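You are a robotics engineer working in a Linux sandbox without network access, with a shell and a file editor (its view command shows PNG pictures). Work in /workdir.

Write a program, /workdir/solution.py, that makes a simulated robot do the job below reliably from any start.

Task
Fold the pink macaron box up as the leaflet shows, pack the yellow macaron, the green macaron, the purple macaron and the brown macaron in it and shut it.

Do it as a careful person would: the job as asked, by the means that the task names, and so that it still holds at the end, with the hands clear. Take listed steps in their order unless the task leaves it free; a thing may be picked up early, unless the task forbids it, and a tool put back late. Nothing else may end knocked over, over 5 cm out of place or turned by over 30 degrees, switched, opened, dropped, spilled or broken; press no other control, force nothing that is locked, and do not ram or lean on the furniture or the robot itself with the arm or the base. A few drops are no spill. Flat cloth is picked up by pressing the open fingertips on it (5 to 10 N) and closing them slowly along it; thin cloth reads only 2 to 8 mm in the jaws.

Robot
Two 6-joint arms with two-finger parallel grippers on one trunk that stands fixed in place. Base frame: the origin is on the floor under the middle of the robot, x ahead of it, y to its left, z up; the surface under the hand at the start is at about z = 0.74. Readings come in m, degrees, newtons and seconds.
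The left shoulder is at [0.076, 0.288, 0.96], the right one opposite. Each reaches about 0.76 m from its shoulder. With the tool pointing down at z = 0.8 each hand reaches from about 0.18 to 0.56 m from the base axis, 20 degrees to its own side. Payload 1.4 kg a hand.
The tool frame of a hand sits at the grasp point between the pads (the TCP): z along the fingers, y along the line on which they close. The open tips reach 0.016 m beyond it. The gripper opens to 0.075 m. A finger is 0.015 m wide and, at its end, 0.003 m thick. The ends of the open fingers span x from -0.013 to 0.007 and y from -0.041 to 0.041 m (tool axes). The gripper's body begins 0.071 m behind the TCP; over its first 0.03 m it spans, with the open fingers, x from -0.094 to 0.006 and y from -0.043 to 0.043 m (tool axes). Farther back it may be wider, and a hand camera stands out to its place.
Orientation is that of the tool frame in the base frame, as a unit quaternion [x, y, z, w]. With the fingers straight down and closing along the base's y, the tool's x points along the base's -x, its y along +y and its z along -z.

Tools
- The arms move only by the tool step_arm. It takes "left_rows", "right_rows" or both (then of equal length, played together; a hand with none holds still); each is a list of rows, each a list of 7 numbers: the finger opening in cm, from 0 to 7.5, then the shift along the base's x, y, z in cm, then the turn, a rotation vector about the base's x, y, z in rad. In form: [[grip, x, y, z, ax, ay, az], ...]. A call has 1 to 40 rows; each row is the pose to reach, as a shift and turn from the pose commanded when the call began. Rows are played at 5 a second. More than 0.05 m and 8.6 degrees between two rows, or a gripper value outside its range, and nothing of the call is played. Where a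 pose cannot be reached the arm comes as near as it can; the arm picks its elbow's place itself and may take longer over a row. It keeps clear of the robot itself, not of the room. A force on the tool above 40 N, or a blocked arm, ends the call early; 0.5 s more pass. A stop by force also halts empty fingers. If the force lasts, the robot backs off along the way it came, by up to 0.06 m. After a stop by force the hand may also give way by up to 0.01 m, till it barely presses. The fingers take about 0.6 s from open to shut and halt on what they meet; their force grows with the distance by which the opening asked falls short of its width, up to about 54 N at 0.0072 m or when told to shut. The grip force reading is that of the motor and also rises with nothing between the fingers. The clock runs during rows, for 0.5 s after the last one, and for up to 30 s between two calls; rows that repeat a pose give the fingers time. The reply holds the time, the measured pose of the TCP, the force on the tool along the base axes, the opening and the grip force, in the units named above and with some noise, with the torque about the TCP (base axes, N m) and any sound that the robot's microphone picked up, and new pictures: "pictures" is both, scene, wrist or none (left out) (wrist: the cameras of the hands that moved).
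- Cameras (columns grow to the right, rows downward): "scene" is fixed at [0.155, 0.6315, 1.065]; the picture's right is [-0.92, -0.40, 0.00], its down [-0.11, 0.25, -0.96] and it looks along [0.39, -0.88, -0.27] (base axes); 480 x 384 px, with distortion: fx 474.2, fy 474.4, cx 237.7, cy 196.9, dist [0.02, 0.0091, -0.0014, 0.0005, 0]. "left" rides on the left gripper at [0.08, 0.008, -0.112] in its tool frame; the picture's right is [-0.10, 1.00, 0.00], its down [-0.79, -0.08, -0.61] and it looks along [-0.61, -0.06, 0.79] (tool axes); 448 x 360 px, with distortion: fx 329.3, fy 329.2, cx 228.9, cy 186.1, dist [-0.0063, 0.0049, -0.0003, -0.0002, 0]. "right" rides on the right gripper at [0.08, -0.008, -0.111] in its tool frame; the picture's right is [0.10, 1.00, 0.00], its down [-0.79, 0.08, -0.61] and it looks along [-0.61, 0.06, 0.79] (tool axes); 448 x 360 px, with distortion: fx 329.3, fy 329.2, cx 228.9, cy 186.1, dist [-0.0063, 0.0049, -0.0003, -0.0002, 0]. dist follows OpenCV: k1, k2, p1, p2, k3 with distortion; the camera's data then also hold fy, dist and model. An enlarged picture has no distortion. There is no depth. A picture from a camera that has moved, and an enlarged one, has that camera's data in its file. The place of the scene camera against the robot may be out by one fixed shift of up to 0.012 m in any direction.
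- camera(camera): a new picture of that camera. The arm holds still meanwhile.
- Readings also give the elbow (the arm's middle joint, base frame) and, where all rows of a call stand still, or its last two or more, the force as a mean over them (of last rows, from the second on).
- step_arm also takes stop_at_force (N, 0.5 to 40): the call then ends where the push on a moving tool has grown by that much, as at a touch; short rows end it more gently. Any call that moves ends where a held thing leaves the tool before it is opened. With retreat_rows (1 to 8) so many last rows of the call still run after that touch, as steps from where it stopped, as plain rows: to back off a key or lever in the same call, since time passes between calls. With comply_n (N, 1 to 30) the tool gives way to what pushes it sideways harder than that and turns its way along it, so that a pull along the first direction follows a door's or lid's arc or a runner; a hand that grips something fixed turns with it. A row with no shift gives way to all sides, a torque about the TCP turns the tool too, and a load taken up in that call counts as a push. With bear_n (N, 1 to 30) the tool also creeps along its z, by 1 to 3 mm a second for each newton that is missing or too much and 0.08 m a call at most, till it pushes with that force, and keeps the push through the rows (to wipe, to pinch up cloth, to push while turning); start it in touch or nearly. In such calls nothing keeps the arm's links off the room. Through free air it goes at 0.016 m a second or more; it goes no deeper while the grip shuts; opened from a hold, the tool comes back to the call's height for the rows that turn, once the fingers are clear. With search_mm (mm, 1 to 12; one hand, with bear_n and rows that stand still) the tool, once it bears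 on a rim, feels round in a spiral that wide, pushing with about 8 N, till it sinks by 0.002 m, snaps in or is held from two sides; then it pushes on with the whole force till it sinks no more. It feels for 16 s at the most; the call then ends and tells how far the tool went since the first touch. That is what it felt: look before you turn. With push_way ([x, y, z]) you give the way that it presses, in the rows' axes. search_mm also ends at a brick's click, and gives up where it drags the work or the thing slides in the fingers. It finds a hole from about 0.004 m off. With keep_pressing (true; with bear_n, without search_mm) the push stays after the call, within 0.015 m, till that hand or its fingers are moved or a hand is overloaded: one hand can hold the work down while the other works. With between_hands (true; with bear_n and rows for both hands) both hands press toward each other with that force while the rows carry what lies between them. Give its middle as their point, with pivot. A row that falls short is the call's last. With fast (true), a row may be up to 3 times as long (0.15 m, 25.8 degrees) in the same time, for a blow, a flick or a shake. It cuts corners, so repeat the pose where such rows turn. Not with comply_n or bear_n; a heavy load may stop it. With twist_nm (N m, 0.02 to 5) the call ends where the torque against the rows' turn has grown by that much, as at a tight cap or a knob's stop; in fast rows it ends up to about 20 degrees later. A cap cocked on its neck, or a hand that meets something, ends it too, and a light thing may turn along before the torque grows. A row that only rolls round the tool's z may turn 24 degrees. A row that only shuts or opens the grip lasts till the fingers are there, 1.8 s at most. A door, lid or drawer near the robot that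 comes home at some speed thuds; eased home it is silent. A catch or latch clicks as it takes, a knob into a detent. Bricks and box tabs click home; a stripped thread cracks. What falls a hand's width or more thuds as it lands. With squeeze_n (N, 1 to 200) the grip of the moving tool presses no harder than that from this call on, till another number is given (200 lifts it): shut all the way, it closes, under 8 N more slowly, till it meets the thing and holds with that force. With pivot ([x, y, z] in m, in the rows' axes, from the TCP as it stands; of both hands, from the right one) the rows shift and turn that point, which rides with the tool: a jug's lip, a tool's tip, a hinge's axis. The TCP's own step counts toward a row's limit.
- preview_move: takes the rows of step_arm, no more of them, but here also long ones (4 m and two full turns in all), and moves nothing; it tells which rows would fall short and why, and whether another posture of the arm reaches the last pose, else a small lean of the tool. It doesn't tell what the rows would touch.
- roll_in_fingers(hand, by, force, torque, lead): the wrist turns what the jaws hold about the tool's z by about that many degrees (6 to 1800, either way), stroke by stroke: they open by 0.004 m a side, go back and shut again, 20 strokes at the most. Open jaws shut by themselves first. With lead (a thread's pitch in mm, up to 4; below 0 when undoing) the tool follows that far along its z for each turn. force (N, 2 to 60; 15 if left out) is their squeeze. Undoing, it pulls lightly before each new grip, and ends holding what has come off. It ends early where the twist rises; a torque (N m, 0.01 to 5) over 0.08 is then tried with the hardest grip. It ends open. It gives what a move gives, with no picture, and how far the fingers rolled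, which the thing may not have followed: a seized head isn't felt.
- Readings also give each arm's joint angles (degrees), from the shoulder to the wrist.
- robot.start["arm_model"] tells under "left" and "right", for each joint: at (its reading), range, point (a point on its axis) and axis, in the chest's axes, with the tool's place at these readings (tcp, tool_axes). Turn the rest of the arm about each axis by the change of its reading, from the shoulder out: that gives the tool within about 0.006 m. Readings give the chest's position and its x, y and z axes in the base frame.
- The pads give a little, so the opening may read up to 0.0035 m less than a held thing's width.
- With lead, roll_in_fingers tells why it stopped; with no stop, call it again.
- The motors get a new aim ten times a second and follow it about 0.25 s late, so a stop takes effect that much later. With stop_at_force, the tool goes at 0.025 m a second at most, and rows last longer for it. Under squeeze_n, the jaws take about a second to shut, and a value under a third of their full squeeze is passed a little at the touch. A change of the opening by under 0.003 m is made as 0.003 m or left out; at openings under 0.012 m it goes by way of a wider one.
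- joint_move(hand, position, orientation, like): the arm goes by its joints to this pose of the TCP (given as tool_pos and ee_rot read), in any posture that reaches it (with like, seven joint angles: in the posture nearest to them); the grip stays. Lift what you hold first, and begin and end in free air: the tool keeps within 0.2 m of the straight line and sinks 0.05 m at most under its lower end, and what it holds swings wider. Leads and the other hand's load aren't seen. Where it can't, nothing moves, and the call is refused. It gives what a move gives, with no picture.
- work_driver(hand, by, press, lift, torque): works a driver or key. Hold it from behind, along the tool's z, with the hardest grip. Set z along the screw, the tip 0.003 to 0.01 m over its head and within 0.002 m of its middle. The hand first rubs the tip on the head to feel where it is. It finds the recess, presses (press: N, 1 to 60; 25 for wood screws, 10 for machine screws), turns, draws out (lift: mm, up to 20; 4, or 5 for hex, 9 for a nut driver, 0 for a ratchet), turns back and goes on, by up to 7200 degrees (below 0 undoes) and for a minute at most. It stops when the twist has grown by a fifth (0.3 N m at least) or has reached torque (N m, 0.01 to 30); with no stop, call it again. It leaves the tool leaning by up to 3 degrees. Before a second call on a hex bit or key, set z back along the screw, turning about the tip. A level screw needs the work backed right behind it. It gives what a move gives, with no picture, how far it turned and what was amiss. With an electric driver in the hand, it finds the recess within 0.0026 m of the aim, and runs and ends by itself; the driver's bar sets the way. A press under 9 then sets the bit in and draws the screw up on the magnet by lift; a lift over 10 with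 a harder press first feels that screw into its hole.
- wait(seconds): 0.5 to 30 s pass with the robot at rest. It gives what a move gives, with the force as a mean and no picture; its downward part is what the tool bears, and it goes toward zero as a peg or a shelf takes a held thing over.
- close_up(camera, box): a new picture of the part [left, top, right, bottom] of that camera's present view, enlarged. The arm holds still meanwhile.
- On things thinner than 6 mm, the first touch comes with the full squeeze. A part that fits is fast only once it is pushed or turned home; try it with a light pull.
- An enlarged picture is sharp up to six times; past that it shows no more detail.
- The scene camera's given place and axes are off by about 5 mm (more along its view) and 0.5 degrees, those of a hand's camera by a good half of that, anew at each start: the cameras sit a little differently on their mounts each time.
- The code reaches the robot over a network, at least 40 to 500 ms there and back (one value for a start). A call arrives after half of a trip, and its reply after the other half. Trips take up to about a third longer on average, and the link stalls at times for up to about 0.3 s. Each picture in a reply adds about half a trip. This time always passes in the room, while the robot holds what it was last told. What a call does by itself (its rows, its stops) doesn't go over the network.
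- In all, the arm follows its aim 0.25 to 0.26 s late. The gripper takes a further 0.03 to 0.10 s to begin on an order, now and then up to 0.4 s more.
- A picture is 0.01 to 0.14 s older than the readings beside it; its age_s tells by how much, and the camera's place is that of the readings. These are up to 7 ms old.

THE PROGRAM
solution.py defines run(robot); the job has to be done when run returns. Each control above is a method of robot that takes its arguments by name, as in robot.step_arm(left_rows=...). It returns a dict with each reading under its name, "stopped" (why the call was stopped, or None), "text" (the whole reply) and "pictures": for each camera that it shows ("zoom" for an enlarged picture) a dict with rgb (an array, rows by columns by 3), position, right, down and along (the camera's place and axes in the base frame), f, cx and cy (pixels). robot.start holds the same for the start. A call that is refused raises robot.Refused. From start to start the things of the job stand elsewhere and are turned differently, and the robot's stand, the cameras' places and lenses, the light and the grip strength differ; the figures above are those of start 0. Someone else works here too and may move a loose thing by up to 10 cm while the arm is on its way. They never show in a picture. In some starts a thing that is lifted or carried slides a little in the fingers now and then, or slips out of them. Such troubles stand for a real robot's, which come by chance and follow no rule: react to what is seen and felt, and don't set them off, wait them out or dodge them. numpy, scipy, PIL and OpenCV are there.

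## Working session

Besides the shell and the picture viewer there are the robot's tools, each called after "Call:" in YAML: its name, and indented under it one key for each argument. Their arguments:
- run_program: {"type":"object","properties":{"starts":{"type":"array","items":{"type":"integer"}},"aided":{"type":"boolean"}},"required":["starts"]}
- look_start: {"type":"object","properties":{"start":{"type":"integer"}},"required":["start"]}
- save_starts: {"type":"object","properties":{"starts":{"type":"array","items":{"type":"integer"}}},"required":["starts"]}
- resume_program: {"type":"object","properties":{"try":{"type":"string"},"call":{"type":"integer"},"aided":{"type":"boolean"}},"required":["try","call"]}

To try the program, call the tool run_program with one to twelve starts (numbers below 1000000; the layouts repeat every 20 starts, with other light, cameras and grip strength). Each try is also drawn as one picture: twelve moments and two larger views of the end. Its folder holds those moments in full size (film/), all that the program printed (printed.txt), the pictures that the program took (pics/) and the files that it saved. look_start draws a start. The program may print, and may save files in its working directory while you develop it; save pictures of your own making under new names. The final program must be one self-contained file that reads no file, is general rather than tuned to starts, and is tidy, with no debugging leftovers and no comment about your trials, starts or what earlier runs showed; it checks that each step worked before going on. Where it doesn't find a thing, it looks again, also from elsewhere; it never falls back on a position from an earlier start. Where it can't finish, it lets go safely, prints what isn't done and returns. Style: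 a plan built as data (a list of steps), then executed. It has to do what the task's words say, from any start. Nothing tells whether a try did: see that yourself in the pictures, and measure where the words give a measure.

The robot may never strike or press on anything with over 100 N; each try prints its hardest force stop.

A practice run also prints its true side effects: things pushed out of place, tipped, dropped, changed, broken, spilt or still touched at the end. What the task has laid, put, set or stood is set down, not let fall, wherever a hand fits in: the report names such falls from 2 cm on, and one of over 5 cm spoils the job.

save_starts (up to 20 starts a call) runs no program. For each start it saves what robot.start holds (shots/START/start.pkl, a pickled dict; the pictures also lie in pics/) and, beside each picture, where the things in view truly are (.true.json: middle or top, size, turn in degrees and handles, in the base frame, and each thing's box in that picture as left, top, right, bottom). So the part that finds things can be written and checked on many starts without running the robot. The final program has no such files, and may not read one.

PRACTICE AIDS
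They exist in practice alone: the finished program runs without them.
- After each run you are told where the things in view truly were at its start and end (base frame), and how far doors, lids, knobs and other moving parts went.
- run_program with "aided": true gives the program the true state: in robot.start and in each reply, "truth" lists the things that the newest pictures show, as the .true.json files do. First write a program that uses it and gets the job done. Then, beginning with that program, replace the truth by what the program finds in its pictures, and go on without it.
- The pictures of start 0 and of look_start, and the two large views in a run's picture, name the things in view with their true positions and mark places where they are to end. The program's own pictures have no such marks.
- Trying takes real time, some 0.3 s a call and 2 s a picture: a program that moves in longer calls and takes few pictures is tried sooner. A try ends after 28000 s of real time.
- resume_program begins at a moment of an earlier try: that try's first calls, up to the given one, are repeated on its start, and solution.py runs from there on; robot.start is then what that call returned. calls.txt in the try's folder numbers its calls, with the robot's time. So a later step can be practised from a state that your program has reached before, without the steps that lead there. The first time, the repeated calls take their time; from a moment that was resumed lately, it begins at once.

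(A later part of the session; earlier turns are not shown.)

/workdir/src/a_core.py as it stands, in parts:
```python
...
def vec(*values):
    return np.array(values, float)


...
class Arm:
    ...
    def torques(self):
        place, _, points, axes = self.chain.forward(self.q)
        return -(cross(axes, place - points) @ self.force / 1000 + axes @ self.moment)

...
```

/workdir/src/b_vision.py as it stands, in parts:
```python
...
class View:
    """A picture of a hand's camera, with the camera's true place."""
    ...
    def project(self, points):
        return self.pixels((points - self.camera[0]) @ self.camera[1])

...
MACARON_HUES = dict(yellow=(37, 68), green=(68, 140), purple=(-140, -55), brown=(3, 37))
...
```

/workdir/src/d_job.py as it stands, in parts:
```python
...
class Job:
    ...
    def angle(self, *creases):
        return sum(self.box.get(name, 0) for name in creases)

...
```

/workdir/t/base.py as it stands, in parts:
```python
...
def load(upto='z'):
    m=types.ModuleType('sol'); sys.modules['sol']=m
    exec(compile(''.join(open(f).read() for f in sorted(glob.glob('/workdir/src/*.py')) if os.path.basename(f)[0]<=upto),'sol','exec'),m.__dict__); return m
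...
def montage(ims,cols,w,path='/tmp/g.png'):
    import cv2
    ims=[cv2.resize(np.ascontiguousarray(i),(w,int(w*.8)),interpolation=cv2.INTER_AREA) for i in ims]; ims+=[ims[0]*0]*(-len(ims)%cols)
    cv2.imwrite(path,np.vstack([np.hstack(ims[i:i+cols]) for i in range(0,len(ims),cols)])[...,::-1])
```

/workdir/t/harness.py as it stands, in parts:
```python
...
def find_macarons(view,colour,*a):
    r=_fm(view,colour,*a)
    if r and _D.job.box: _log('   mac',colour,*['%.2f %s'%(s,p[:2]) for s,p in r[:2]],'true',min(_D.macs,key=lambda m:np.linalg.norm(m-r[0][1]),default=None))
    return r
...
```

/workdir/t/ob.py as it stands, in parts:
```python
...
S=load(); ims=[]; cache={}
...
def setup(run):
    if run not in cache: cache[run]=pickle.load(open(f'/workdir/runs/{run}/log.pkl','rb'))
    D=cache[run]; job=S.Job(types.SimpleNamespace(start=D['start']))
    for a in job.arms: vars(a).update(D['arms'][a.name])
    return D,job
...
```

Call:
run_program:
  starts: [40,43,44,48,49,52]
  aided: true

```text
start 40: the program ran to its end; ended at 1272 s after 692 calls; force stops 0; side effects: none; picture: runs/087_start40/film.png
truly, at the start (base frame, m): pink macaron box middle [0.342, -0.053, 0.741], turned -162.0 degrees; macaron middle [0.543, 0.091, 0.757], turned 91.0 degrees; pink macaron box inside top [0.343, -0.055, 0.743], turned -162.0 degrees; macaron middle [0.544, 0.011, 0.757], turned 131.0 degrees; macaron middle [0.544, -0.069, 0.757], turned 171.0 degrees; macaron middle [0.545, -0.149, 0.757], turned -149.0 degrees; pink macaron box inner wall middle [0.295, 0.094, 0.741], turned to 0.0 degrees (shut 90.0, open 0.0); pink macaron box wall top middle [0.303, 0.069, 0.741], turned to -0.0 degrees (shut 90.0, open 0.0); pink macaron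 box front wall middle [0.312, 0.043, 0.741], turned to -0.0 degrees (shut 90.0, open 0.0); pink macaron box left front ear middle [0.402, 0.073, 0.741], turned to -0.0 degrees (shut 90.0, open 0.0); pink macaron box right front ear middle [0.22, 0.015, 0.741], turned to -0.0 degrees (shut 90.0, open 0.0); pink macaron box left side middle [0.434, -0.024, 0.741], turned to -0.0 degrees (shut 90.0, open 0.0); pink macaron box right back ear middle [0.282, -0.178, 0.741], turned to 0.0 degrees (shut 90.0, open 0.0); pink macaron box back wall middle [0.373, -0.149, 0.741], turned to -0.0 degrees (shut 90.0, open 0.0); pink macaron box right side middle [0.251, -0.083, 0.741], turned to -0.0 degrees (shut 90.0, open 0.0); pink macaron box right lid wing middle [0.322, -0.269, 0.741], turned to 0.0 degrees (shut 90.0, open 0.0)
truly, at the end (base frame, m): pink macaron box middle [0.345, 0.07, 0.741], turned 180.0 degrees; pink macaron box inside top [0.345, 0.069, 0.743], turned 180.0 degrees; pink macaron box wall top middle [0.345, 0.144, 0.79], turned to 88.0 degrees (shut 90.0, open 0.0); pink macaron box front wall middle [0.345, 0.147, 0.766], turned to 89.4 degrees (shut 90.0, open 0.0); pink macaron box inner wall middle [0.345, 0.14, 0.766], turned to 91.2 degrees (shut 90.0, open 0.0); pink macaron box right front ear middle [0.303, 0.144, 0.766], turned to 89.6 degrees (shut 90.0, open 0.0); pink macaron box lid flap middle [0.345, 0.136, 0.763], turned to 84.6 degrees (shut 90.0, open 0.0); pink macaron box lid middle [0.345, 0.063, 0.786], turned to 95.0 degrees (shut 90.0, open 0.0); pink macaron box right side middle [0.273, 0.071, 0.766], turned to 89.8 degrees (shut 90.0, open 0.0); pink macaron box right lid wing middle [0.28, 0.066, 0.768], turned to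 95.4 degrees (shut 90.0, open 0.0); pink macaron box left lid wing middle [0.41, 0.065, 0.768], turned to 96.1 degrees (shut 90.0, open 0.0); pink macaron box left side middle [0.417, 0.07, 0.766], turned to 89.7 degrees (shut 90.0, open 0.0); pink macaron box back wall middle [0.345, -0.007, 0.766], turned to 87.6 degrees (shut 90.0, open 0.0); pink macaron box right back ear middle [0.3, -0.003, 0.766], turned to 89.4 degrees (shut 90.0, open 0.0); beaded ring middle [0.33, 0.345, 0.745], turned -90.0 degrees; ribbed ring middle [0.425, 0.345, 0.747], turned -90.0 degrees
truly, parts that move: pink macaron box inner wall turns from 90 (shut) to 0 (open) degrees: 0 at the start, -3.3 to 110.5 on the way, 91.2 at the end; pink macaron box wall top turns from 90 (shut) to 0 (open) degrees: -0 at the start, -0 to 97 on the way, 88 at the end; pink macaron box front wall turns from 90 (shut) to 0 (open) degrees: -0 at the start, -0 to 90.5 on the way, 89.4 at the end; pink macaron box left front ear turns from 90 (shut) to 0 (open) degrees: -0 at the start, -77.8 to 165.4 on the way, 89.6 at the end; pink macaron box right front ear turns from 90 (shut) to 0 (open) degrees: -0 at the start, -77.7 to 166.5 on the way, 89.6 at the end; pink macaron box left side turns from 90 (shut) to 0 (open) degrees: -0 at the start, -0 to 160.9 on the way, 89.7 at the end; pink macaron box right back ear turns from 90 (shut) to 0 (open) degrees: 0 at the start, -77.7 to 167.4 on the way, 89.4 at the end; pink macaron box back wall turns from 90 (shut) to 0 (open) degrees: -0 at the start, -1.3 to 90.5 on the way, 87.6 at the end
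7x2 11x2 | x=345 y=70 inn=91 rid=88 fro=89 ffe=90 nfe=90 far~90 nbe~90 bac~35 nea=90 nw=95 lid=95 fla=85 fbe~88 fw=96

start 43: the program ran to its end; ended at 1346 s after 654 calls; force stops 0; side effects: none; picture: runs/087_start43/film.png
truly, at the start (base frame, m): pink macaron box middle [0.322, 0.075, 0.741], turned 157.0 degrees; macaron middle [0.539, 0.169, 0.757], turned 90.0 degrees; pink macaron box inside top [0.321, 0.073, 0.743], turned 157.0 degrees; macaron middle [0.539, 0.089, 0.757], turned 130.0 degrees; macaron middle [0.538, 0.009, 0.757], turned 170.0 degrees; macaron middle [0.538, -0.071, 0.757], turned -150.0 degrees; pink macaron box back wall middle [0.282, -0.018, 0.741], turned to -0.0 degrees (shut 90.0, open 0.0); pink macaron box lid middle [0.244, -0.106, 0.741], turned to -0.0 degrees (shut 90.0, open 0.0); pink macaron box left back ear middle [0.37, -0.055, 0.741], turned to 0.0 degrees (shut 90.0, open 0.0); pink macaron box inner wall middle [0.383, 0.217, 0.741], turned to 0.0 degrees (shut 90.0, open 0.0); pink macaron box wall top middle [0.372, 0.192, 0.741], turned to -0.0 degrees (shut 90.0, open 0.0); pink macaron box left lid wing middle [0.322, -0.142, 0.741], turned to 0.0 degrees (shut 90.0, open 0.0); pink macaron box right back ear middle [0.195, 0.02, 0.741], turned to 0.0 degrees (shut 90.0, open 0.0); pink macaron box front wall middle [0.361, 0.167, 0.741], turned to -0.0 degrees (shut 90.0, open 0.0); pink macaron box right front ear middle [0.274, 0.206, 0.741], turned to -0.0 degrees (shut 90.0, open 0.0); pink macaron box lid flap middle [0.209, -0.189, 0.741], turned to 0.0 degrees (shut 90.0, open 0.0)
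truly, at the end (base frame, m): pink macaron box middle [0.345, 0.071, 0.741], turned 179.0 degrees; pink macaron box inside top [0.345, 0.07, 0.743], turned 179.0 degrees; pink macaron box wall top middle [0.346, 0.145, 0.79], turned to 87.0 degrees (shut 90.0, open 0.0); pink macaron box front wall middle [0.346, 0.148, 0.766], turned to 89.4 degrees (shut 90.0, open 0.0); pink macaron box inner wall middle [0.346, 0.141, 0.766], turned to 92.1 degrees (shut 90.0, open 0.0); pink macaron box lid flap middle [0.346, 0.136, 0.763], turned to 84.6 degrees (shut 90.0, open 0.0); pink macaron box lid middle [0.345, 0.064, 0.786], turned to 95.1 degrees (shut 90.0, open 0.0); pink macaron box right side middle [0.273, 0.072, 0.766], turned to 90.2 degrees (shut 90.0, open 0.0); pink macaron box right lid wing middle [0.28, 0.067, 0.768], turned to 96.0 degrees (shut 90.0, open 0.0); pink macaron box left lid wing middle [0.41, 0.066, 0.768], turned to 96.6 degrees (shut 90.0, open 0.0); pink macaron box left side middle [0.416, 0.07, 0.766], turned to 89.7 degrees (shut 90.0, open 0.0); pink macaron box back wall middle [0.344, -0.006, 0.766], turned to 87.6 degrees (shut 90.0, open 0.0); pink macaron box right back ear middle [0.299, -0.002, 0.765], turned to 89.4 degrees (shut 90.0, open 0.0); beaded ring middle [0.33, 0.445, 0.745], turned -90.0 degrees; long plate middle [0.539, 0.049, 0.743], turned -90.0 degrees; ribbed ring middle [0.425, 0.445, 0.747], turned -90.0 degrees
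truly, parts that move: pink macaron box back wall turns from 90 (shut) to 0 (open) degrees: -0 at the start, -1.4 to 90.5 on the way, 87.6 at the end; pink macaron box lid turns from 90 (shut) to 0 (open) degrees: -0 at the start, -1.7 to 95.1 on the way, 95.1 at the end; pink macaron box left back ear turns from 90 (shut) to 0 (open) degrees: 0 at the start, -77.1 to 167 on the way, 89.4 at the end; pink macaron box inner wall turns from 90 (shut) to 0 (open) degrees: 0 at the start, -3 to 111 on the way, 92.1 at the end; pink macaron box wall top turns from 90 (shut) to 0 (open) degrees: -0 at the start, -0 to 101.2 on the way, 87 at the end; pink macaron box left lid wing turns from 90 (shut) to 0 (open) degrees: 0 at the start, -0.2 to 172 on the way, 96.6 at the end; pink macaron box right back ear turns from 90 (shut) to 0 (open) degrees: 0 at the start, -77 to 168 on the way, 89.4 at the end; pink macaron box front wall turns from 90 (shut) to 0 (open) degrees: -0 at the start, -0 to 90.5 on the way, 89.4 at the end
11x2 | x=345 y=71 yaw=-1 bac~35 lid=95 fbe~90 inn=92 rid=87 fw=97 nbe~90 fro=89 nfe=90 fla=85 nea=90 ffe=90 far~90 nw=96

start 44: the program ran to its end; ended at 1421 s after 727 calls; force stops 1, the hardest at 40 N; side effects: none; picture: runs/087_start44/film.png
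truly, at the start (base frame, m): pink macaron box middle [0.355, 0.013, 0.741], turned 162.0 degrees; macaron middle [0.546, 0.012, 0.757], turned -89.0 degrees; pink macaron box inside top [0.354, 0.012, 0.743], turned 162.0 degrees; macaron middle [0.545, 0.092, 0.757], turned -49.0 degrees; macaron middle [0.544, 0.172, 0.757], turned -9.0 degrees; macaron middle [0.543, 0.252, 0.757], turned 31.0 degrees; pink macaron box right front ear middle [0.296, 0.14, 0.741], turned to -0.0 degrees (shut 90.0, open 0.0); pink macaron box inner wall middle [0.403, 0.161, 0.741], turned to 0.0 degrees (shut 90.0, open 0.0); pink macaron box right back ear middle [0.233, -0.052, 0.741], turned to 0.0 degrees (shut 90.0, open 0.0); pink macaron box wall top middle [0.395, 0.135, 0.741], turned to -0.0 degrees (shut 90.0, open 0.0); pink macaron box back wall middle [0.323, -0.083, 0.741], turned to -0.0 degrees (shut 90.0, open 0.0); pink macaron box front wall middle [0.386, 0.109, 0.741], turned to -0.0 degrees (shut 90.0, open 0.0); pink macaron box right lid wing middle [0.211, -0.149, 0.741], turned to 0.0 degrees (shut 90.0, open 0.0); pink macaron box right side middle [0.264, 0.043, 0.741], turned to -0.0 degrees (shut 90.0, open 0.0); pink macaron box lid middle [0.293, -0.173, 0.741], turned to -0.0 degrees (shut 90.0, open 0.0); pink macaron box left back ear middle [0.414, -0.112, 0.741], turned to 0.0 degrees (shut 90.0, open 0.0)
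truly, at the end (base frame, m): pink macaron box middle [0.334, 0.075, 0.741], turned -180.0 degrees; pink macaron box inside top [0.334, 0.073, 0.743], turned -180.0 degrees; pink macaron box wall top middle [0.334, 0.149, 0.789], turned to 90.9 degrees (shut 90.0, open 0.0); pink macaron box front wall middle [0.334, 0.152, 0.766], turned to 89.4 degrees (shut 90.0, open 0.0); pink macaron box right front ear middle [0.292, 0.148, 0.766], turned to 89.6 degrees (shut 90.0, open 0.0); pink macaron box inner wall middle [0.334, 0.145, 0.766], turned to 88.2 degrees (shut 90.0, open 0.0); pink macaron box lid flap middle [0.334, 0.14, 0.764], turned to 84.7 degrees (shut 90.0, open 0.0); pink macaron box lid middle [0.334, 0.068, 0.786], turned to 95.0 degrees (shut 90.0, open 0.0); pink macaron box right lid wing middle [0.269, 0.07, 0.768], turned to 95.7 degrees (shut 90.0, open 0.0); pink macaron box right side middle [0.262, 0.075, 0.766], turned to 89.7 degrees (shut 90.0, open 0.0); pink macaron box left lid wing middle [0.399, 0.07, 0.768], turned to 96.8 degrees (shut 90.0, open 0.0); pink macaron box left side middle [0.406, 0.075, 0.766], turned to 89.7 degrees (shut 90.0, open 0.0); pink macaron box back wall middle [0.334, -0.003, 0.766], turned to 87.6 degrees (shut 90.0, open 0.0); pink macaron box right back ear middle [0.289, 0.002, 0.766], turned to 89.5 degrees (shut 90.0, open 0.0); long plate middle [0.544, 0.132, 0.743], turned 91.0 degrees; leaflet middle [0.694, 0.05, 0.873], turned -90.0 degrees
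truly, parts that move: pink macaron box right front ear turns from 90 (shut) to 0 (open) degrees: -0 at the start, -72.6 to 165.4 on the way, 89.6 at the end; pink macaron box inner wall turns from 90 (shut) to 0 (open) degrees: 0 at the start, -4.9 to 106.4 on the way, 88.2 at the end; pink macaron box right back ear turns from 90 (shut) to 0 (open) degrees: 0 at the start, -72.6 to 163.4 on the way, 89.5 at the end; pink macaron box wall top turns from 90 (shut) to 0 (open) degrees: -0 at the start, -0 to 108.3 on the way, 90.9 at the end; pink macaron box back wall turns from 90 (shut) to 0 (open) degrees: -0 at the start, -1.4 to 90.5 on the way, 87.6 at the end; pink macaron box front wall turns from 90 (shut) to 0 (open) degrees: -0 at the start, -0.1 to 90.5 on the way, 89.4 at the end; pink macaron box right lid wing turns from 90 (shut) to 0 (open) degrees: 0 at the start, 0 to 172 on the way, 95.7 at the end; pink macaron box right side turns from 90 (shut) to 0 (open) degrees: -0 at the start, -0 to 159.4 on the way, 89.7 at the end
fold the far side up: the move was stopped: stopped in row 5 (left hand): the force on the tool passed its limit at 40 N (the readings are from after the stop); the commanded pose is now the measured one
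1x2 2x2 20x2 | x=334 y=75 nfe=90 inn=88 nbe~90 rid=91 bac~38 fro=89 nw=96 nea=90 lid=95 fbe~90 fla=85 fw=97 ffe=90 far~90

start 48: the program ran to its end; ended at 1348 s after 681 calls; force stops 0; side effects: none; picture: runs/087_start48/film.png
truly, at the start (base frame, m): pink macaron box middle [0.381, 0.069, 0.741], turned 146.0 degrees; macaron middle [0.595, 0.12, 0.757], turned 90.0 degrees; pink macaron box inside top [0.38, 0.067, 0.743], turned 146.0 degrees; macaron middle [0.595, 0.04, 0.757], turned 130.0 degrees; macaron middle [0.595, -0.04, 0.757], turned 170.0 degrees; macaron middle [0.595, -0.12, 0.757], turned -150.0 degrees; pink macaron box lid middle [0.27, -0.093, 0.741], turned to -0.0 degrees (shut 90.0, open 0.0); pink macaron box left lid wing middle [0.339, -0.144, 0.741], turned to 0.0 degrees (shut 90.0, open 0.0); pink macaron box back wall middle [0.324, -0.014, 0.741], turned to -0.0 degrees (shut 90.0, open 0.0); pink macaron box left back ear middle [0.403, -0.068, 0.741], turned to 0.0 degrees (shut 90.0, open 0.0); pink macaron box lid flap middle [0.219, -0.168, 0.741], turned to 0.0 degrees (shut 90.0, open 0.0); pink macaron box right lid wing middle [0.198, -0.048, 0.741], turned to 0.0 degrees (shut 90.0, open 0.0); pink macaron box right back ear middle [0.245, 0.04, 0.741], turned to 0.0 degrees (shut 90.0, open 0.0); pink macaron box right side middle [0.302, 0.123, 0.741], turned to -0.0 degrees (shut 90.0, open 0.0); pink macaron box right front ear middle [0.359, 0.207, 0.741], turned to -0.0 degrees (shut 90.0, open 0.0); pink macaron box left side middle [0.46, 0.015, 0.741], turned to -0.0 degrees (shut 90.0, open 0.0)
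truly, at the end (base frame, m): pink macaron box middle [0.35, 0.073, 0.741], turned 178.0 degrees; pink macaron box inside top [0.35, 0.071, 0.743], turned 178.0 degrees; pink macaron box wall top middle [0.353, 0.146, 0.789], turned to 93.4 degrees (shut 90.0, open 0.0); pink macaron box front wall middle [0.353, 0.149, 0.766], turned to 89.4 degrees (shut 90.0, open 0.0); pink macaron box inner wall middle [0.353, 0.142, 0.765], turned to 85.7 degrees (shut 90.0, open 0.0); pink macaron box lid flap middle [0.352, 0.138, 0.763], turned to 84.6 degrees (shut 90.0, open 0.0); pink macaron box lid middle [0.35, 0.066, 0.786], turned to 95.0 degrees (shut 90.0, open 0.0); pink macaron box right side middle [0.279, 0.075, 0.766], turned to 91.3 degrees (shut 90.0, open 0.0); pink macaron box right lid wing middle [0.285, 0.07, 0.768], turned to 95.6 degrees (shut 90.0, open 0.0); pink macaron box left lid wing middle [0.415, 0.066, 0.768], turned to 96.6 degrees (shut 90.0, open 0.0); pink macaron box left side middle [0.422, 0.07, 0.766], turned to 89.7 degrees (shut 90.0, open 0.0); pink macaron box back wall middle [0.347, -0.005, 0.766], turned to 87.6 degrees (shut 90.0, open 0.0); beaded ring middle [0.38, 0.395, 0.745], turned -90.0 degrees; ribbed ring middle [0.475, 0.395, 0.747], turned -90.0 degrees; roller handle middle [0.57, 0.395, 0.767], turned -90.0 degrees; long plate middle [0.595, 0.0, 0.743], turned -90.0 degrees
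truly, parts that move: pink macaron box lid turns from 90 (shut) to 0 (open) degrees: -0 at the start, -1.7 to 95 on the way, 95 at the end; pink macaron box left lid wing turns from 90 (shut) to 0 (open) degrees: 0 at the start, -0.2 to 172 on the way, 96.6 at the end; pink macaron box back wall turns from 90 (shut) to 0 (open) degrees: -0 at the start, -1.4 to 90.5 on the way, 87.6 at the end; pink macaron box left back ear turns from 90 (shut) to 0 (open) degrees: 0 at the start, -78.1 to 166.6 on the way, 89.4 at the end; pink macaron box lid flap turns from 90 (shut) to 0 (open) degrees: 0 at the start, -11.9 to 129.9 on the way, 84.6 at the end; pink macaron box right lid wing turns from 90 (shut) to 0 (open) degrees: 0 at the start, 0 to 172 on the way, 95.6 at the end; pink macaron box right back ear turns from 90 (shut) to 0 (open) degrees: 0 at the start, -78.9 to 166.3 on the way, 89.5 at the end; pink macaron box right side turns from 90 (shut) to 0 (open) degrees: -0 at the start, -0 to 161.2 on the way, 91.3 at the end
pack the green macaron: the green macaron is not where it was
22x2 | x=350 y=73 yaw=-2 lid=95 fw=97 bac~34 fbe~88 fla=85 nw=96 nbe~90 nea=91 nfe=90 far~90 fro=89 rid=93 inn=86 ffe=90

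start 49: the program ran to its end; ended at 1273 s after 698 calls; force stops 0; side effects: none; picture: runs/087_start49/film.png
truly, at the start (base frame, m): pink macaron box middle [0.317, -0.06, 0.741], turned 179.0 degrees; macaron middle [0.495, 0.09, 0.757], turned 90.0 degrees; pink macaron box inside top [0.317, -0.062, 0.743], turned 179.0 degrees; macaron middle [0.495, 0.01, 0.757], turned 130.0 degrees; macaron middle [0.495, -0.07, 0.757], turned 170.0 degrees; macaron middle [0.496, -0.15, 0.757], turned -150.0 degrees; pink macaron box inner wall middle [0.319, 0.095, 0.741], turned to -0.0 degrees (shut 90.0, open 0.0); pink macaron box wall top middle [0.319, 0.068, 0.741], turned to -0.0 degrees (shut 90.0, open 0.0); pink macaron box back wall middle [0.316, -0.161, 0.741], turned to -0.0 degrees (shut 90.0, open 0.0); pink macaron box front wall middle [0.318, 0.041, 0.741], turned to -0.0 degrees (shut 90.0, open 0.0); pink macaron box left back ear middle [0.411, -0.161, 0.741], turned to 0.0 degrees (shut 90.0, open 0.0); pink macaron box lid middle [0.315, -0.256, 0.741], turned to -0.0 degrees (shut 90.0, open 0.0); pink macaron box left lid wing middle [0.4, -0.26, 0.741], turned to 0.0 degrees (shut 90.0, open 0.0); pink macaron box right front ear middle [0.223, 0.044, 0.741], turned to -0.0 degrees (shut 90.0, open 0.0); pink macaron box left front ear middle [0.414, 0.041, 0.741], turned to -0.0 degrees (shut 90.0, open 0.0); pink macaron box right back ear middle [0.221, -0.159, 0.741], turned to 0.0 degrees (shut 90.0, open 0.0)
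truly, at the end (base frame, m): pink macaron box middle [0.338, 0.074, 0.741], turned -179.0 degrees; pink macaron box wall top middle [0.337, 0.147, 0.789], turned to 92.0 degrees (shut 90.0, open 0.0); pink macaron box front wall middle [0.337, 0.151, 0.766], turned to 89.4 degrees (shut 90.0, open 0.0); pink macaron box right front ear middle [0.294, 0.147, 0.766], turned to 89.6 degrees (shut 90.0, open 0.0); pink macaron box inner wall middle [0.337, 0.144, 0.766], turned to 87.2 degrees (shut 90.0, open 0.0); pink macaron box lid flap middle [0.337, 0.139, 0.764], turned to 85.0 degrees (shut 90.0, open 0.0); pink macaron box lid middle [0.338, 0.067, 0.787], turned to 94.7 degrees (shut 90.0, open 0.0); pink macaron box right lid wing middle [0.273, 0.068, 0.768], turned to 96.0 degrees (shut 90.0, open 0.0); pink macaron box right side middle [0.266, 0.073, 0.766], turned to 89.7 degrees (shut 90.0, open 0.0); pink macaron box left lid wing middle [0.403, 0.07, 0.768], turned to 96.7 degrees (shut 90.0, open 0.0); pink macaron box left side middle [0.409, 0.075, 0.766], turned to 89.7 degrees (shut 90.0, open 0.0); pink macaron box back wall middle [0.339, -0.004, 0.766], turned to 87.6 degrees (shut 90.0, open 0.0); pink macaron box right back ear middle [0.294, 0.0, 0.766], turned to 89.5 degrees (shut 90.0, open 0.0); long plate middle [0.499, -0.03, 0.743], turned -89.0 degrees; leaflet middle [0.646, -0.035, 0.873], turned -91.0 degrees
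truly, parts that move: pink macaron box inner wall turns from 90 (shut) to 0 (open) degrees: -0 at the start, -3.6 to 111.6 on the way, 87.2 at the end; pink macaron box wall top turns from 90 (shut) to 0 (open) degrees: -0 at the start, -0 to 113.8 on the way, 92 at the end; pink macaron box back wall turns from 90 (shut) to 0 (open) degrees: -0 at the start, -1.4 to 90.6 on the way, 87.6 at the end; pink macaron box front wall turns from 90 (shut) to 0 (open) degrees: -0 at the start, -0.1 to 90.5 on the way, 89.4 at the end; pink macaron box left back ear turns from 90 (shut) to 0 (open) degrees: 0 at the start, -76.7 to 162.7 on the way, 89.4 at the end; pink macaron box lid turns from 90 (shut) to 0 (open) degrees: -0 at the start, -1.7 to 94.9 on the way, 94.7 at the end; pink macaron box left lid wing turns from 90 (shut) to 0 (open) degrees: 0 at the start, -0.1 to 172 on the way, 96.7 at the end; pink macaron box right front ear turns from 90 (shut) to 0 (open) degrees: -0 at the start, -78.9 to 165.6 on the way, 89.6 at the end
 | x=338 y=74 yaw=1 inn=87 rid=92 bac~35 fro=89 fbe~90 lid=95 fw=97 nfe=90 ffe=90 nbe~91 nw=96 fla=85 nea=90 far~90

start 52: the program ran to its end; ended at 1881 s after 1068 calls; force stops 0; side effects: mac purple is still touched; picture: runs/087_start52/film.png
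truly, at the start (base frame, m): pink macaron box middle [0.391, 0.002, 0.741], turned 163.0 degrees; macaron middle [0.586, 0.148, 0.757], turned 91.0 degrees; pink macaron box inside top [0.39, 0.001, 0.743], turned 163.0 degrees; macaron middle [0.588, 0.068, 0.757], turned 131.0 degrees; macaron middle [0.59, -0.012, 0.757], turned 171.0 degrees; macaron middle [0.591, -0.092, 0.757], turned -149.0 degrees; pink macaron box back wall middle [0.362, -0.094, 0.741], turned to -0.0 degrees (shut 90.0, open 0.0); pink macaron box lid middle [0.335, -0.186, 0.741], turned to -0.0 degrees (shut 90.0, open 0.0); pink macaron box right back ear middle [0.271, -0.066, 0.741], turned to 0.0 degrees (shut 90.0, open 0.0); pink macaron box right lid wing middle [0.252, -0.164, 0.741], turned to 0.0 degrees (shut 90.0, open 0.0); pink macaron box left lid wing middle [0.415, -0.213, 0.741], turned to 0.0 degrees (shut 90.0, open 0.0); pink macaron box left back ear middle [0.454, -0.121, 0.741], turned to 0.0 degrees (shut 90.0, open 0.0); pink macaron box right side middle [0.299, 0.03, 0.741], turned to -0.0 degrees (shut 90.0, open 0.0); pink macaron box lid flap middle [0.308, -0.273, 0.741], turned to 0.0 degrees (shut 90.0, open 0.0); pink macaron box right front ear middle [0.329, 0.128, 0.741], turned to -0.0 degrees (shut 90.0, open 0.0); pink macaron box left side middle [0.482, -0.025, 0.741], turned to -0.0 degrees (shut 90.0, open 0.0)
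truly, at the end (base frame, m): pink macaron box middle [0.342, -0.046, 0.741], turned -180.0 degrees; macaron middle [0.368, -0.077, 0.754], turned 92.0 degrees; pink macaron box inside top [0.342, -0.047, 0.743], turned -180.0 degrees; macaron middle [0.37, -0.018, 0.754], turned 134.0 degrees; macaron middle [0.332, -0.085, 0.888], turned 175.0 degrees; macaron middle [0.592, -0.092, 0.757], turned -149.0 degrees; pink macaron box right back ear middle [0.298, -0.119, 0.765], turned to 90.3 degrees (shut 90.0, open 0.0); pink macaron box left back ear middle [0.387, -0.119, 0.766], turned to 89.0 degrees (shut 90.0, open 0.0); pink macaron box right side middle [0.271, -0.046, 0.766], turned to 90.0 degrees (shut 90.0, open 0.0); pink macaron box right lid wing middle [0.278, -0.213, 0.826], turned to 95.6 degrees (shut 90.0, open 0.0); pink macaron box back wall middle [0.343, -0.142, 0.755], turned to 34.8 degrees (shut 90.0, open 0.0); pink macaron box wall top middle [0.342, 0.028, 0.789], turned to 92.5 degrees (shut 90.0, open 0.0); pink macaron box lid middle [0.343, -0.221, 0.81], turned to -0.0 degrees (shut 90.0, open 0.0); pink macaron box left side middle [0.414, -0.045, 0.766], turned to 89.6 degrees (shut 90.0, open 0.0); pink macaron box left lid wing middle [0.408, -0.212, 0.826], turned to 98.1 degrees (shut 90.0, open 0.0); pink macaron box inner wall middle [0.342, 0.024, 0.765], turned to 86.6 degrees (shut 90.0, open 0.0)
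truly, parts that move: pink macaron box back wall turns from 90 (shut) to 0 (open) degrees: -0 at the start, -1.4 to 90.5 on the way, 34.8 at the end; pink macaron box lid turns from 90 (shut) to 0 (open) degrees: -0 at the start, -1.6 to 7.4 on the way, -0 at the end; pink macaron box right back ear turns from 90 (shut) to 0 (open) degrees: 0 at the start, -77 to 169.4 on the way, 90.3 at the end; pink macaron box right lid wing turns from 90 (shut) to 0 (open) degrees: 0 at the start, 0 to 172 on the way, 95.6 at the end; pink macaron box left lid wing turns from 90 (shut) to 0 (open) degrees: 0 at the start, -0.4 to 172 on the way, 98.1 at the end; pink macaron box left back ear turns from 90 (shut) to 0 (open) degrees: 0 at the start, -73.7 to 166.8 on the way, 89 at the end; pink macaron box right side turns from 90 (shut) to 0 (open) degrees: -0 at the start, -0 to 160.7 on the way, 90 at the end; pink macaron box lid flap turns from 90 (shut) to 0 (open) degrees: 0 at the start, -11.4 to 129.9 on the way, 66.4 at the end
pack the purple macaron: a pose was out of reach
pack the purple macaron: a pose was out of reach
pack the purple macaron: a pose was out of reach
pack the purple macaron: a pose was out of reach
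pack the purple macaron: a pose was out of reach
FAILED 23 pack the purple macaron
1x2 7x3 23x5 | x=342 y=-46 bac=35 nbe=90 nw=96 fw=98 fbe=89 nea=90 fla~66 nfe~90 far=90 rid=92 fro~89 inn=87 ffe~90
```

```bash
cd /workdir; t/lg 087_start52 | sed -n '/== 23/,/try 3/p' | grep -v "touch\|steer" | cut -c1-200 | head -50; echo; t/tr 087_start44 8 1 | cut -c1-200
```

```text
733 == 23 pack the purple macaron t=1349
738 OBS 47 154 0.80 x=342(342) y=-38(-46) yaw=-2(0) fbe=86(89) nbe=86(90) rid=84(92) inn=96(87) lid=4(-0) 0s
738 mac yellow 0.90 [365.9 -72 ] true [368 -77 14]
738 mac green 0.85 [370.3 -12.5] true [370 -18 14]
738 mac purple 0.91 [591.5 -10.4] true [590 -12 17]
738 mac brown 0.51 [688.2 137.9] true [590 -12 17]
739 hover_over r aim [550.2 -11 110 ] off [-4.3 -0.2 -0.8] felt [6 4 -1] w68.9 g0 T-0.5
740 hover_over r aim [549 -11 69.1] off [-3.6 -0.9 -0.7] felt [-0 0 -2] w68.9 g0 T1.1
741 mac purple 0.90 [585.5 -8.5] true [590 -12 17]
742 hover_over r aim [564.4 -8.5 41.6] off [-2.8 -0.5 -0.7] felt [5 4 -1] w68.9 g0 T-0.3
743 mac purple 0.79 [587.9 -11 ] true [590 -12 17]
746 pick_macaron r aim [587.9 -11 12.5] off [0.4 0.6 -1.1] felt [1 1 -1] w44.7 g6 T0.6
747 pick_macaron r aim [587.9 -11 62 ] off [0.2 -0.2 -0.6] felt [-0 -1 3] w44.7 g6 T-1.9
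748 pack_macaron r aim [-27 -30 62] off [-2.5 0.2 1.4] felt [-1 -2 1] w44.7 g7 T0.4
749 OBS 48 124 0.72 x=338(342) y=-37(-46) yaw=0(0) fbe=86(89) nbe=86(90) rid=84(92) inn=96(87) bac=31(35) 0s
751 ! right hand out of reach, approached as far as the arm can: row 3 (row 3: the arm would meet the robot's body; short by 0.007 m and 0.0 degrees)
751 TROUBLE a pose was out of reach
752 back_off r aim [-28.3 -30.2 35.2] off [0 -0 -0.1] felt [0 0 -2] w44.7 g7 T0.7
753 back_off r aim [-50.6 -29.5 100.9] off [-0.1 1 -1.3] felt [-1 1 1] w44.7 g6 T-0.9
758 back_off l aim [-27.3 366.6 220 ] off [1.9 -0.1 1.7] felt [-0 -0 -2] w74.8 g0 T-0.1
759 back_off l aim [-37.6 376.9 288.2] off [0.2 -0.5 -1.1] felt [2 2 -0] w74.8 g0 T-0.3
763 OBS 49 427 0.80 x=341(342) y=-38(-46) yaw=-1(0) rid=84(92) inn=96(87) bac=35 lid=-1(-0) 0s
768 OBS 50 173 0.74 x=342(342) y=-38(-46) yaw=-2(0) fbe=86(89) nbe=86(90) rid=84(92) inn=96(87) 0s
768 -- try 2
769 put_back r aim [587.9 -11 62 ] off [-2 0.1 1 ] felt [7 5 -1] w44.7 g6 T-1.3
783 set_down r aim [588.8 -11 14.6] off [-1.3 -2 -2.9] felt [-3 -2 0] w54.7 g0 T0.8
784 set_down r aim [588.8 -11 60 ] off [1 -1.1 0.3] felt [1 0 2] w54.7 g0 T-1.6
785 set_down r aim [588.8 -11 60 ] off [2 -0.7 4.3] felt [2 2 1] w74.6 g0 T-0.9
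807 mac yellow 0.86 [365.2 -71 ] true [368 -77 14]
807 mac yellow 0.83 [363.1 -71.8] true [368 -77 14]
807 mac green 0.61 [368.7 -13.2] true [370 -18 14]
807 mac green 0.80 [366.1 -11.9] true [370 -18 14]
807 mac purple 0.86 [587.8 -13.7] true [589 -16 17]
807 mac purple 0.89 [589.3 -13.7] true [589 -16 17]
807 mac purple 0.82 [587.4 -14.4] true [589 -16 17]
807 mac purple 0.85 [587.5 -11.8] true [589 -16 17]
807 mac purple 0.88 [589.1 -11.7] true [589 -16 17]
807 mac purple 0.80 [585.8 -11.5] true [589 -16 17]
807 mac brown 0.81 [591.4 -90.4] true [591 -92 17]
807 mac brown 0.84 [591.3 -90.7] true [591 -92 17]
807 mac brown 0.82 [588.2 -92.9] true [591 -92 17]
807 mac brown 0.83 [587.4 -89 ] true [591 -92 17]
807 mac brown 0.83 [590 -89.1] true [591 -92 17]
807 mac brown 0.84 [587.6 -89.5] true [591 -92 17]
812 OBS 51 163 0.72 x=342(342) y=-37(-46) yaw=-2(0) fbe=86(89) nbe=86(90) rid=84(92) inn=96(87) 0s
812 mac yellow 0.90 [365.1 -70.7] true [368 -77 14]
812 mac green 0.86 [369.2 -11 ] true [370 -18 14]
812 mac purple 0.92 [589.8 -12.3] true [589 -16 17]
813 hover_over r aim [547.7 -12.8 110 ] off [-2 1.9 -0 ] felt [2 1 -3] w71.7 g0 T0.9
814 hover_over r aim [546.5 -12.8 69.1] off [-1.3 -0 0.4] felt [-1 -0 -1] w71.7 g0 T1.0

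89 pry r aim [121.5 -32 3.1] off [0.9 -0.6 -0.6] felt [-7 -3 2] w75.0 g0 T0.9
90 pry r aim [118.5 -32 3.3] off [2.2 -1.2 -1 ] felt [-7 -3 3] w75.0 g0 T0.6
91 pry r aim [118.5 -32 3.6] off [3.5 -0.9 -1.1] felt [-4 -1 3] ff [-1.5 0 0 ] w75.0 g0 T-0.2
92 pry r aim [118.5 -32 4 ] off [5.2 0.3 0 ] felt [-7 -2 2] ff [-3 0 0] w75.0 g0 T0.9
93 pry r aim [118.5 -32 1.3] off [-2.1 -3.4 -1 ] felt [2 3 -2] ff [-3 0 0] w75.0 g0 T0.9
94 pry r aim [118.5 -32 0.9] off [0.8 -2.3 -0.4] felt [-8 4 -13] ff [-16 0 -3] w75.0 g0 T7.6
94 pry l aim [-8 26.7 5.1] off [-5.2 -4.1 3 ] felt [6 -3 -22] ff [7.2 0 -26 ] w0.0 g46 T6.7
95 pry r aim [118.2 -32 6.5] off [-0.2 -4.6 -4.9] felt [-9 3 -2] ff [-15.9 0 -2.1] w75.0 g0 T1.7
96 ! stopped in row 5 (left hand): F 40 N 
96 pry r aim [109.1 -39.7 5.2] off [0 0 0] felt [3 3 0] w75.0 g0 T-1.0
```

```bash
cd /workdir; t/lg 087_start48 | sed -n '/== 22/,/== 23/p' | grep -v "touch\|steer\|back_off" | cut -c1-170 | head -32; t/lg 087_start44 | sed -n '/== 20/,/== 21/p' | grep "OBS\|try\|raise_back r" | cut -c1-170 | head -20
```

```text
512 == 22 pack the green macaron t=1034
517 OBS 33 146 0.81 x=356(347) y=-64(-66) yaw=-2(-1) nbe=87(90) rid=84(93) inn=96(86) bac=29(34) 0s
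517 mac yellow 0.86 [377.1 -92.2] true [370 -93 14]
517 mac purple 0.89 [604.3 -34.1] true [595 -40 17]
518 hover_over r aim [559.1 42.8 110 ] off [-6.9 -6.9 -9.8] felt [-4 -3 1] w69.1 g0 T-0.5
519 hover_over r aim [558.8 43.4 69 ] off [0.5 -2.5 -0.9] felt [2 1 -1] w69.1 g0 T-0.1
520 mac green 0.52 [569.5 40.7] true [595 40 17]
522 hover_over r aim [548 40.4 41.3] off [-1.3 -4.5 -1.5] felt [5 4 -2] w69.1 g0 T-0.6
523 mac green 0.87 [622.5 55.5] true [595 40 17]
523 TROUBLE the green macaron is not where it was
533 OBS 34 385 0.80 x=352(347) y=-65(-66) yaw=-0(-1) rid=84(93) inn=96(86) bac=35 0s
538 OBS 35 132 0.68 x=357(347) y=-65(-66) yaw=-2(-1) nbe=87(90) rid=84(93) inn=96(86) 0s
538 mac yellow 0.86 [377.7 -93.3] true [370 -93 14]
538 mac purple 0.89 [604.9 -37.2] true [595 -40 17]
538 -- try 2
543 OBS 36 156 0.73 x=355(347) y=-65(-66) yaw=-0(-1) nbe=87(90) rid=84(93) inn=96(86) bac=30 lid=2 0s
543 mac yellow 0.89 [377.4 -93.2] true [370 -93 14]
543 mac brown 0.88 [605 -115.4] true [595 -120 17]
544 hover_over l aim [582.5 55.5 110 ] off [0 0.1 0.1] felt [-2 -1 -1] w69.1 g0 T0.8
545 hover_over l aim [581.4 55.5 69.1] off [-0.2 0.2 -0 ] felt [0 -0 -1] w69.1 g0 T1.0
546 mac green 0.94 [598.6 45.9] true [595 40 17]
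548 hover_over l aim [577.5 45.9 41.6] off [0 -0.4 -1.1] felt [-0 0 -1] w69.1 g0 T1.0
549 mac green 0.95 [598.2 44.3] true [595 40 17]
552 pick_macaron l aim [598.2 44.3 12.5] off [-0.9 -0.9 -1.5] felt [3 -2 -0] w45.4 g2 T-0.1
553 pick_macaron l aim [598.2 44.3 62 ] off [2.1 -1.3 0.2] felt [0 -0 3] w45.4 g2 T-1.7
554 pack_macaron l aim [27 26 62] off [0.6 -0.5 -0.5] felt [2 -2 2] w45.4 g2 T-1.0
555 OBS 37 56 0.73 x=354(347) y=-64(-66) yaw=0(-1) nbe=87(90) rid=84(93) inn=96(86) 0s
568 set_down l aim [27 26 10.4] off [-0.2 0.2 -0.8] felt [2 -1 -1] w54.5 g0 T0.3
569 set_down l aim [27 26 60] off [-1.4 0.4 -1.5] felt [-1 1 2] w54.5 g0 T-1.2
570 set_down l aim [27 26 60] off [-0.8 0.5 0.6] felt [1 -1 1] w74.9 g0 T-0.8
575 OBS 38 132 0.67 x=355(348) y=-63(-65) yaw=-1(-2) nbe=87(90) rid=84(93) inn=96(86) 0s
575 mac yellow 0.90 [379.1 -95.9] true [371 -97 14]
507 OBS 33 181 0.95 x=319(314) y=59(59) yaw=1(0) fbe=93(90) rid=84(93) inn=96(86) 0s
509 OBS 34 72 0.90 x=320(314) y=59(59) yaw=1(0) fbe=89(90) rid=84(93) inn=96(86) 0s
513 raise_back r aim [0 -350 60] off [0 0.9 0.1] felt [1 -1 -3] w0.0 g45 T-0.1
515 raise_back r aim [-0 -95.5 135.7] off [-1.1 -1.7 -1.8] felt [-1 -0 -3] w0.0 g44 T1.0
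516 raise_back r aim [0 -127.4 32.3] off [-0.5 0.9 1.9] felt [-1 -0 -2] ff [0 2.6 2.3] w0.0 g44 T0.4
517 raise_back r aim [-0 -77.8 65.2] off [1.3 0.9 1 ] felt [0 1 5] ff [0 3.7 -0.7] w0.0 g44 T-1.3
518 raise_back r aim [0 -168.9 47.7] off [3.6 0.4 1.2] felt [2 -0 3] w0.0 g44 T-1.1
519 raise_back r aim [-0 -285.1 199.7] off [1 0.9 0.7] felt [0 1 2] w0.0 g45 T-0.5
524 OBS 35 303 0.71 x=339(333) y=21(23) yaw=-0(-1) nbe=87(90) rid=84(92) inn=96(88) bac=23 lid=18 fw=88 fla=62(67) 1s
526 -- try 2
531 raise_back r aim [0 -350 60] off [-0.7 -0.4 -0.7] felt [2 -1 -4] w0.0 g46 T-0.0
533 raise_back r aim [-0 -95.5 135.7] off [-1.4 1 -0.9] felt [-1 -1 -3] w0.0 g46 T1.0
534 raise_back r aim [0 -127.4 32.3] off [0.6 0.9 3.1] felt [-0 1 -3] ff [0 2.6 2.3] w0.0 g46 T0.6
535 raise_back r aim [-0 -77.8 65.2] off [0.9 0 1.5] felt [-0 0 5] ff [0 3.7 -0.7] w0.0 g46 T-1.3
536 raise_back r aim [0 -168.9 47.7] off [3.1 -0.5 1 ] felt [1 -0 4] w0.0 g46 T-1.1
537 raise_back r aim [-0 -285.1 199.7] off [2 -0.4 1.4] felt [-0 1 2] w0.0 g46 T-0.3
542 OBS 36 315 0.75 x=339(333) y=21(22) yaw=-0(0) nbe=85(90) rid=84(93) inn=96(88) lid=7 fw=93 fla=65(67) 1s
```

```bash
cd /workdir/t; grep -n "^5\(18\|19\|2[0-3]\) " ../runs/087_start48/log.txt | cut -c1-200; python3 - <<'E'
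from base import *
import cv2
D=pickle.load(open('/workdir/runs/087_start48/log.pkl','rb'))
P=[p for p in D['pics'] if p['n'] in (520,523,546,549)]
for p in P: print(p['n'],p.get('age_s'),np.round(p['position'],3),np.round(p['along'],2),np.degrees(p['q']).round())
montage([p['rgb'] for p in P],4,400)
print(np.round(D['arms']['right']['errors'],2))
E
```

```text
561:518    hover_over r aim [559.1  42.8 110. ] off [-6.9 -6.9 -9.8] felt [-4. -3.  1.] ff [0. 0. 0.] w69.1 g0 T-0.5
562:519    hover_over r aim [558.8  43.4  69. ] off [ 0.5 -2.5 -0.9] felt [ 2.  1. -1.] ff [0. 0. 0.] w69.1 g0 T-0.1
563:520    mac green 0.52 [569.5  40.7] true [595.  40.  17.]
564:521    rise r aim [558.8  43.4  72. ] off [ 1.6 -1.1  1.2] felt [-5. -3.  2.] ff [0. 0. 0.] w69.1 g0 T-0.1
565:522    hover_over r aim [548.   40.4  41.3] off [-1.3 -4.5 -1.5] felt [ 5.  4. -2.] ff [0. 0. 0.] w69.1 g0 T-0.6
566:523    mac green 0.87 [622.5  55.5] true [595.  40.  17.]
567:523 TROUBLE the green macaron is not where it was
520 0.03 [0.4 0.  0.9] [ 0.9  0.  -0.4] [ 38.  75.  24.  57. 113.  31.]
523 0.045 [0.4 0.  0.8] [ 0.9  0.  -0.4] [ 39.  75.  29.  56. 113.  33.]
546 0.03 [0.4 0.1 0.9] [ 1.  -0.1 -0.3] [ 29.  51.  72.  23. 104.  25.]
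549 0.044 [0.4 0.  0.8] [ 1.  -0.1 -0.3] [ 30.  54.  73.  19. 105.  26.]
[ 0.7 -0.5  1.  -4.9 -1.   2.4  0.   0.1  0.   0.7  1.  -0.  -4.1 -6.7 -2.1 -0.1 -0.8  0.1  2.6  3.6 -2.   0.1  0.1  0.1]
```

View /tmp/g.png

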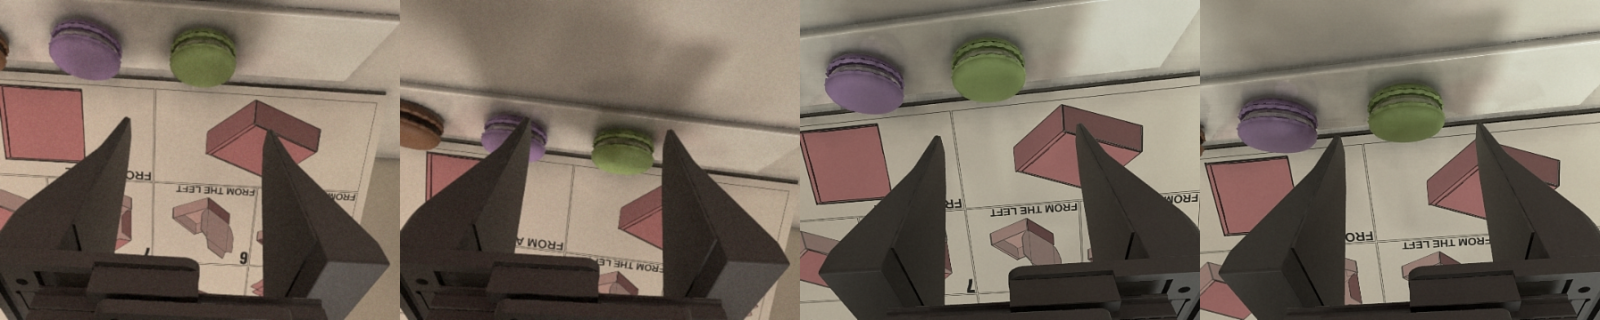

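```bash
cd /workdir/t; cat > /tmp/m.py <<'E'
import sys; sys.path.insert(0,'/workdir/t')
from ob import *
D,job=setup(sys.argv[1]); true=eval(sys.argv[2]); colour=sys.argv[3]
for n in map(int,sys.argv[4:]):
    p=[p for p in D['pics'] if p['n']==n][0]; arm=getattr(job,p['arm']); v=S.View(arm,p)
    red, green, blue = (v.colour / (v.colour.mean(2, keepdims=True) + 1e-3)).transpose(2, 0, 1)
    tint = 2 * red - green - blue + 3 ** .5 * 1j * (green - blue); hue=np.angle(tint,True); lo,hi=S.MACARON_HUES[colour]
    own=(lo<hue)&(hue<hi)&(abs(tint)>.3)&(v.light>.13*v.level); im=p['rgb'].copy(); im[own]=im[own]*[.3,1,1]+[0,0,90]
    r=S.find_macarons(v,colour); print(n,[(round(s,2),x.round(1).tolist()) for s,x in r],'hue',np.percentile(hue[own],[5,50,95]).round(),'cam',v.camera[0].round(),'q',np.degrees(v.q).round(1),np.degrees(p['q']).round(1),'tq',v.torques.round(2))
    for pl,c in [(S.vec(*true),(255,0,0))]+[(x,(0,0,255)) for s,x in r]:
        cv2.polylines(im,[cv2.convexHull(v.project(S.MACARON_SHAPE+pl).astype('i4'))],True,c,1)
    ims.append(im)
montage(ims,len(ims),448)
E
python3 /tmp/m.py 087_start48 "(603,44,6)" green 520 523 546
```

```text
520 [(np.float64(0.52), [569.5, 40.7, 6.0])] hue [76. 84. 88.] cam [419.  39. 130.] q [ 38.1  75.3  23.7  57.6 112.6  31.4] [ 38.1  75.   24.1  57.3 112.5  31.4] tq [ 0.  13.7  5.6  0.7 -0.2 -0. ]
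523 [(np.float64(0.87), [622.5, 55.5, 6.0])] hue [72. 83. 91.] cam [409.  37. 109.] q [ 38.5  74.9  29.6  55.4 112.9  32.5] [ 38.5  75.2  29.   55.7 112.9  32.6] tq [ 0.  13.6  5.6  0.6 -0.2 -0. ]
546 [(np.float64(0.94), [598.6, 45.9, 6.0])] hue [82. 87. 90.] cam [439.  61. 126.] q [ 28.7  50.9  71.6  22.6 104.5  25.2] [ 28.7  50.8  71.7  22.6 104.4  25. ] tq [ 0.  12.1  5.6  0.9 -0.1 -0. ]
```

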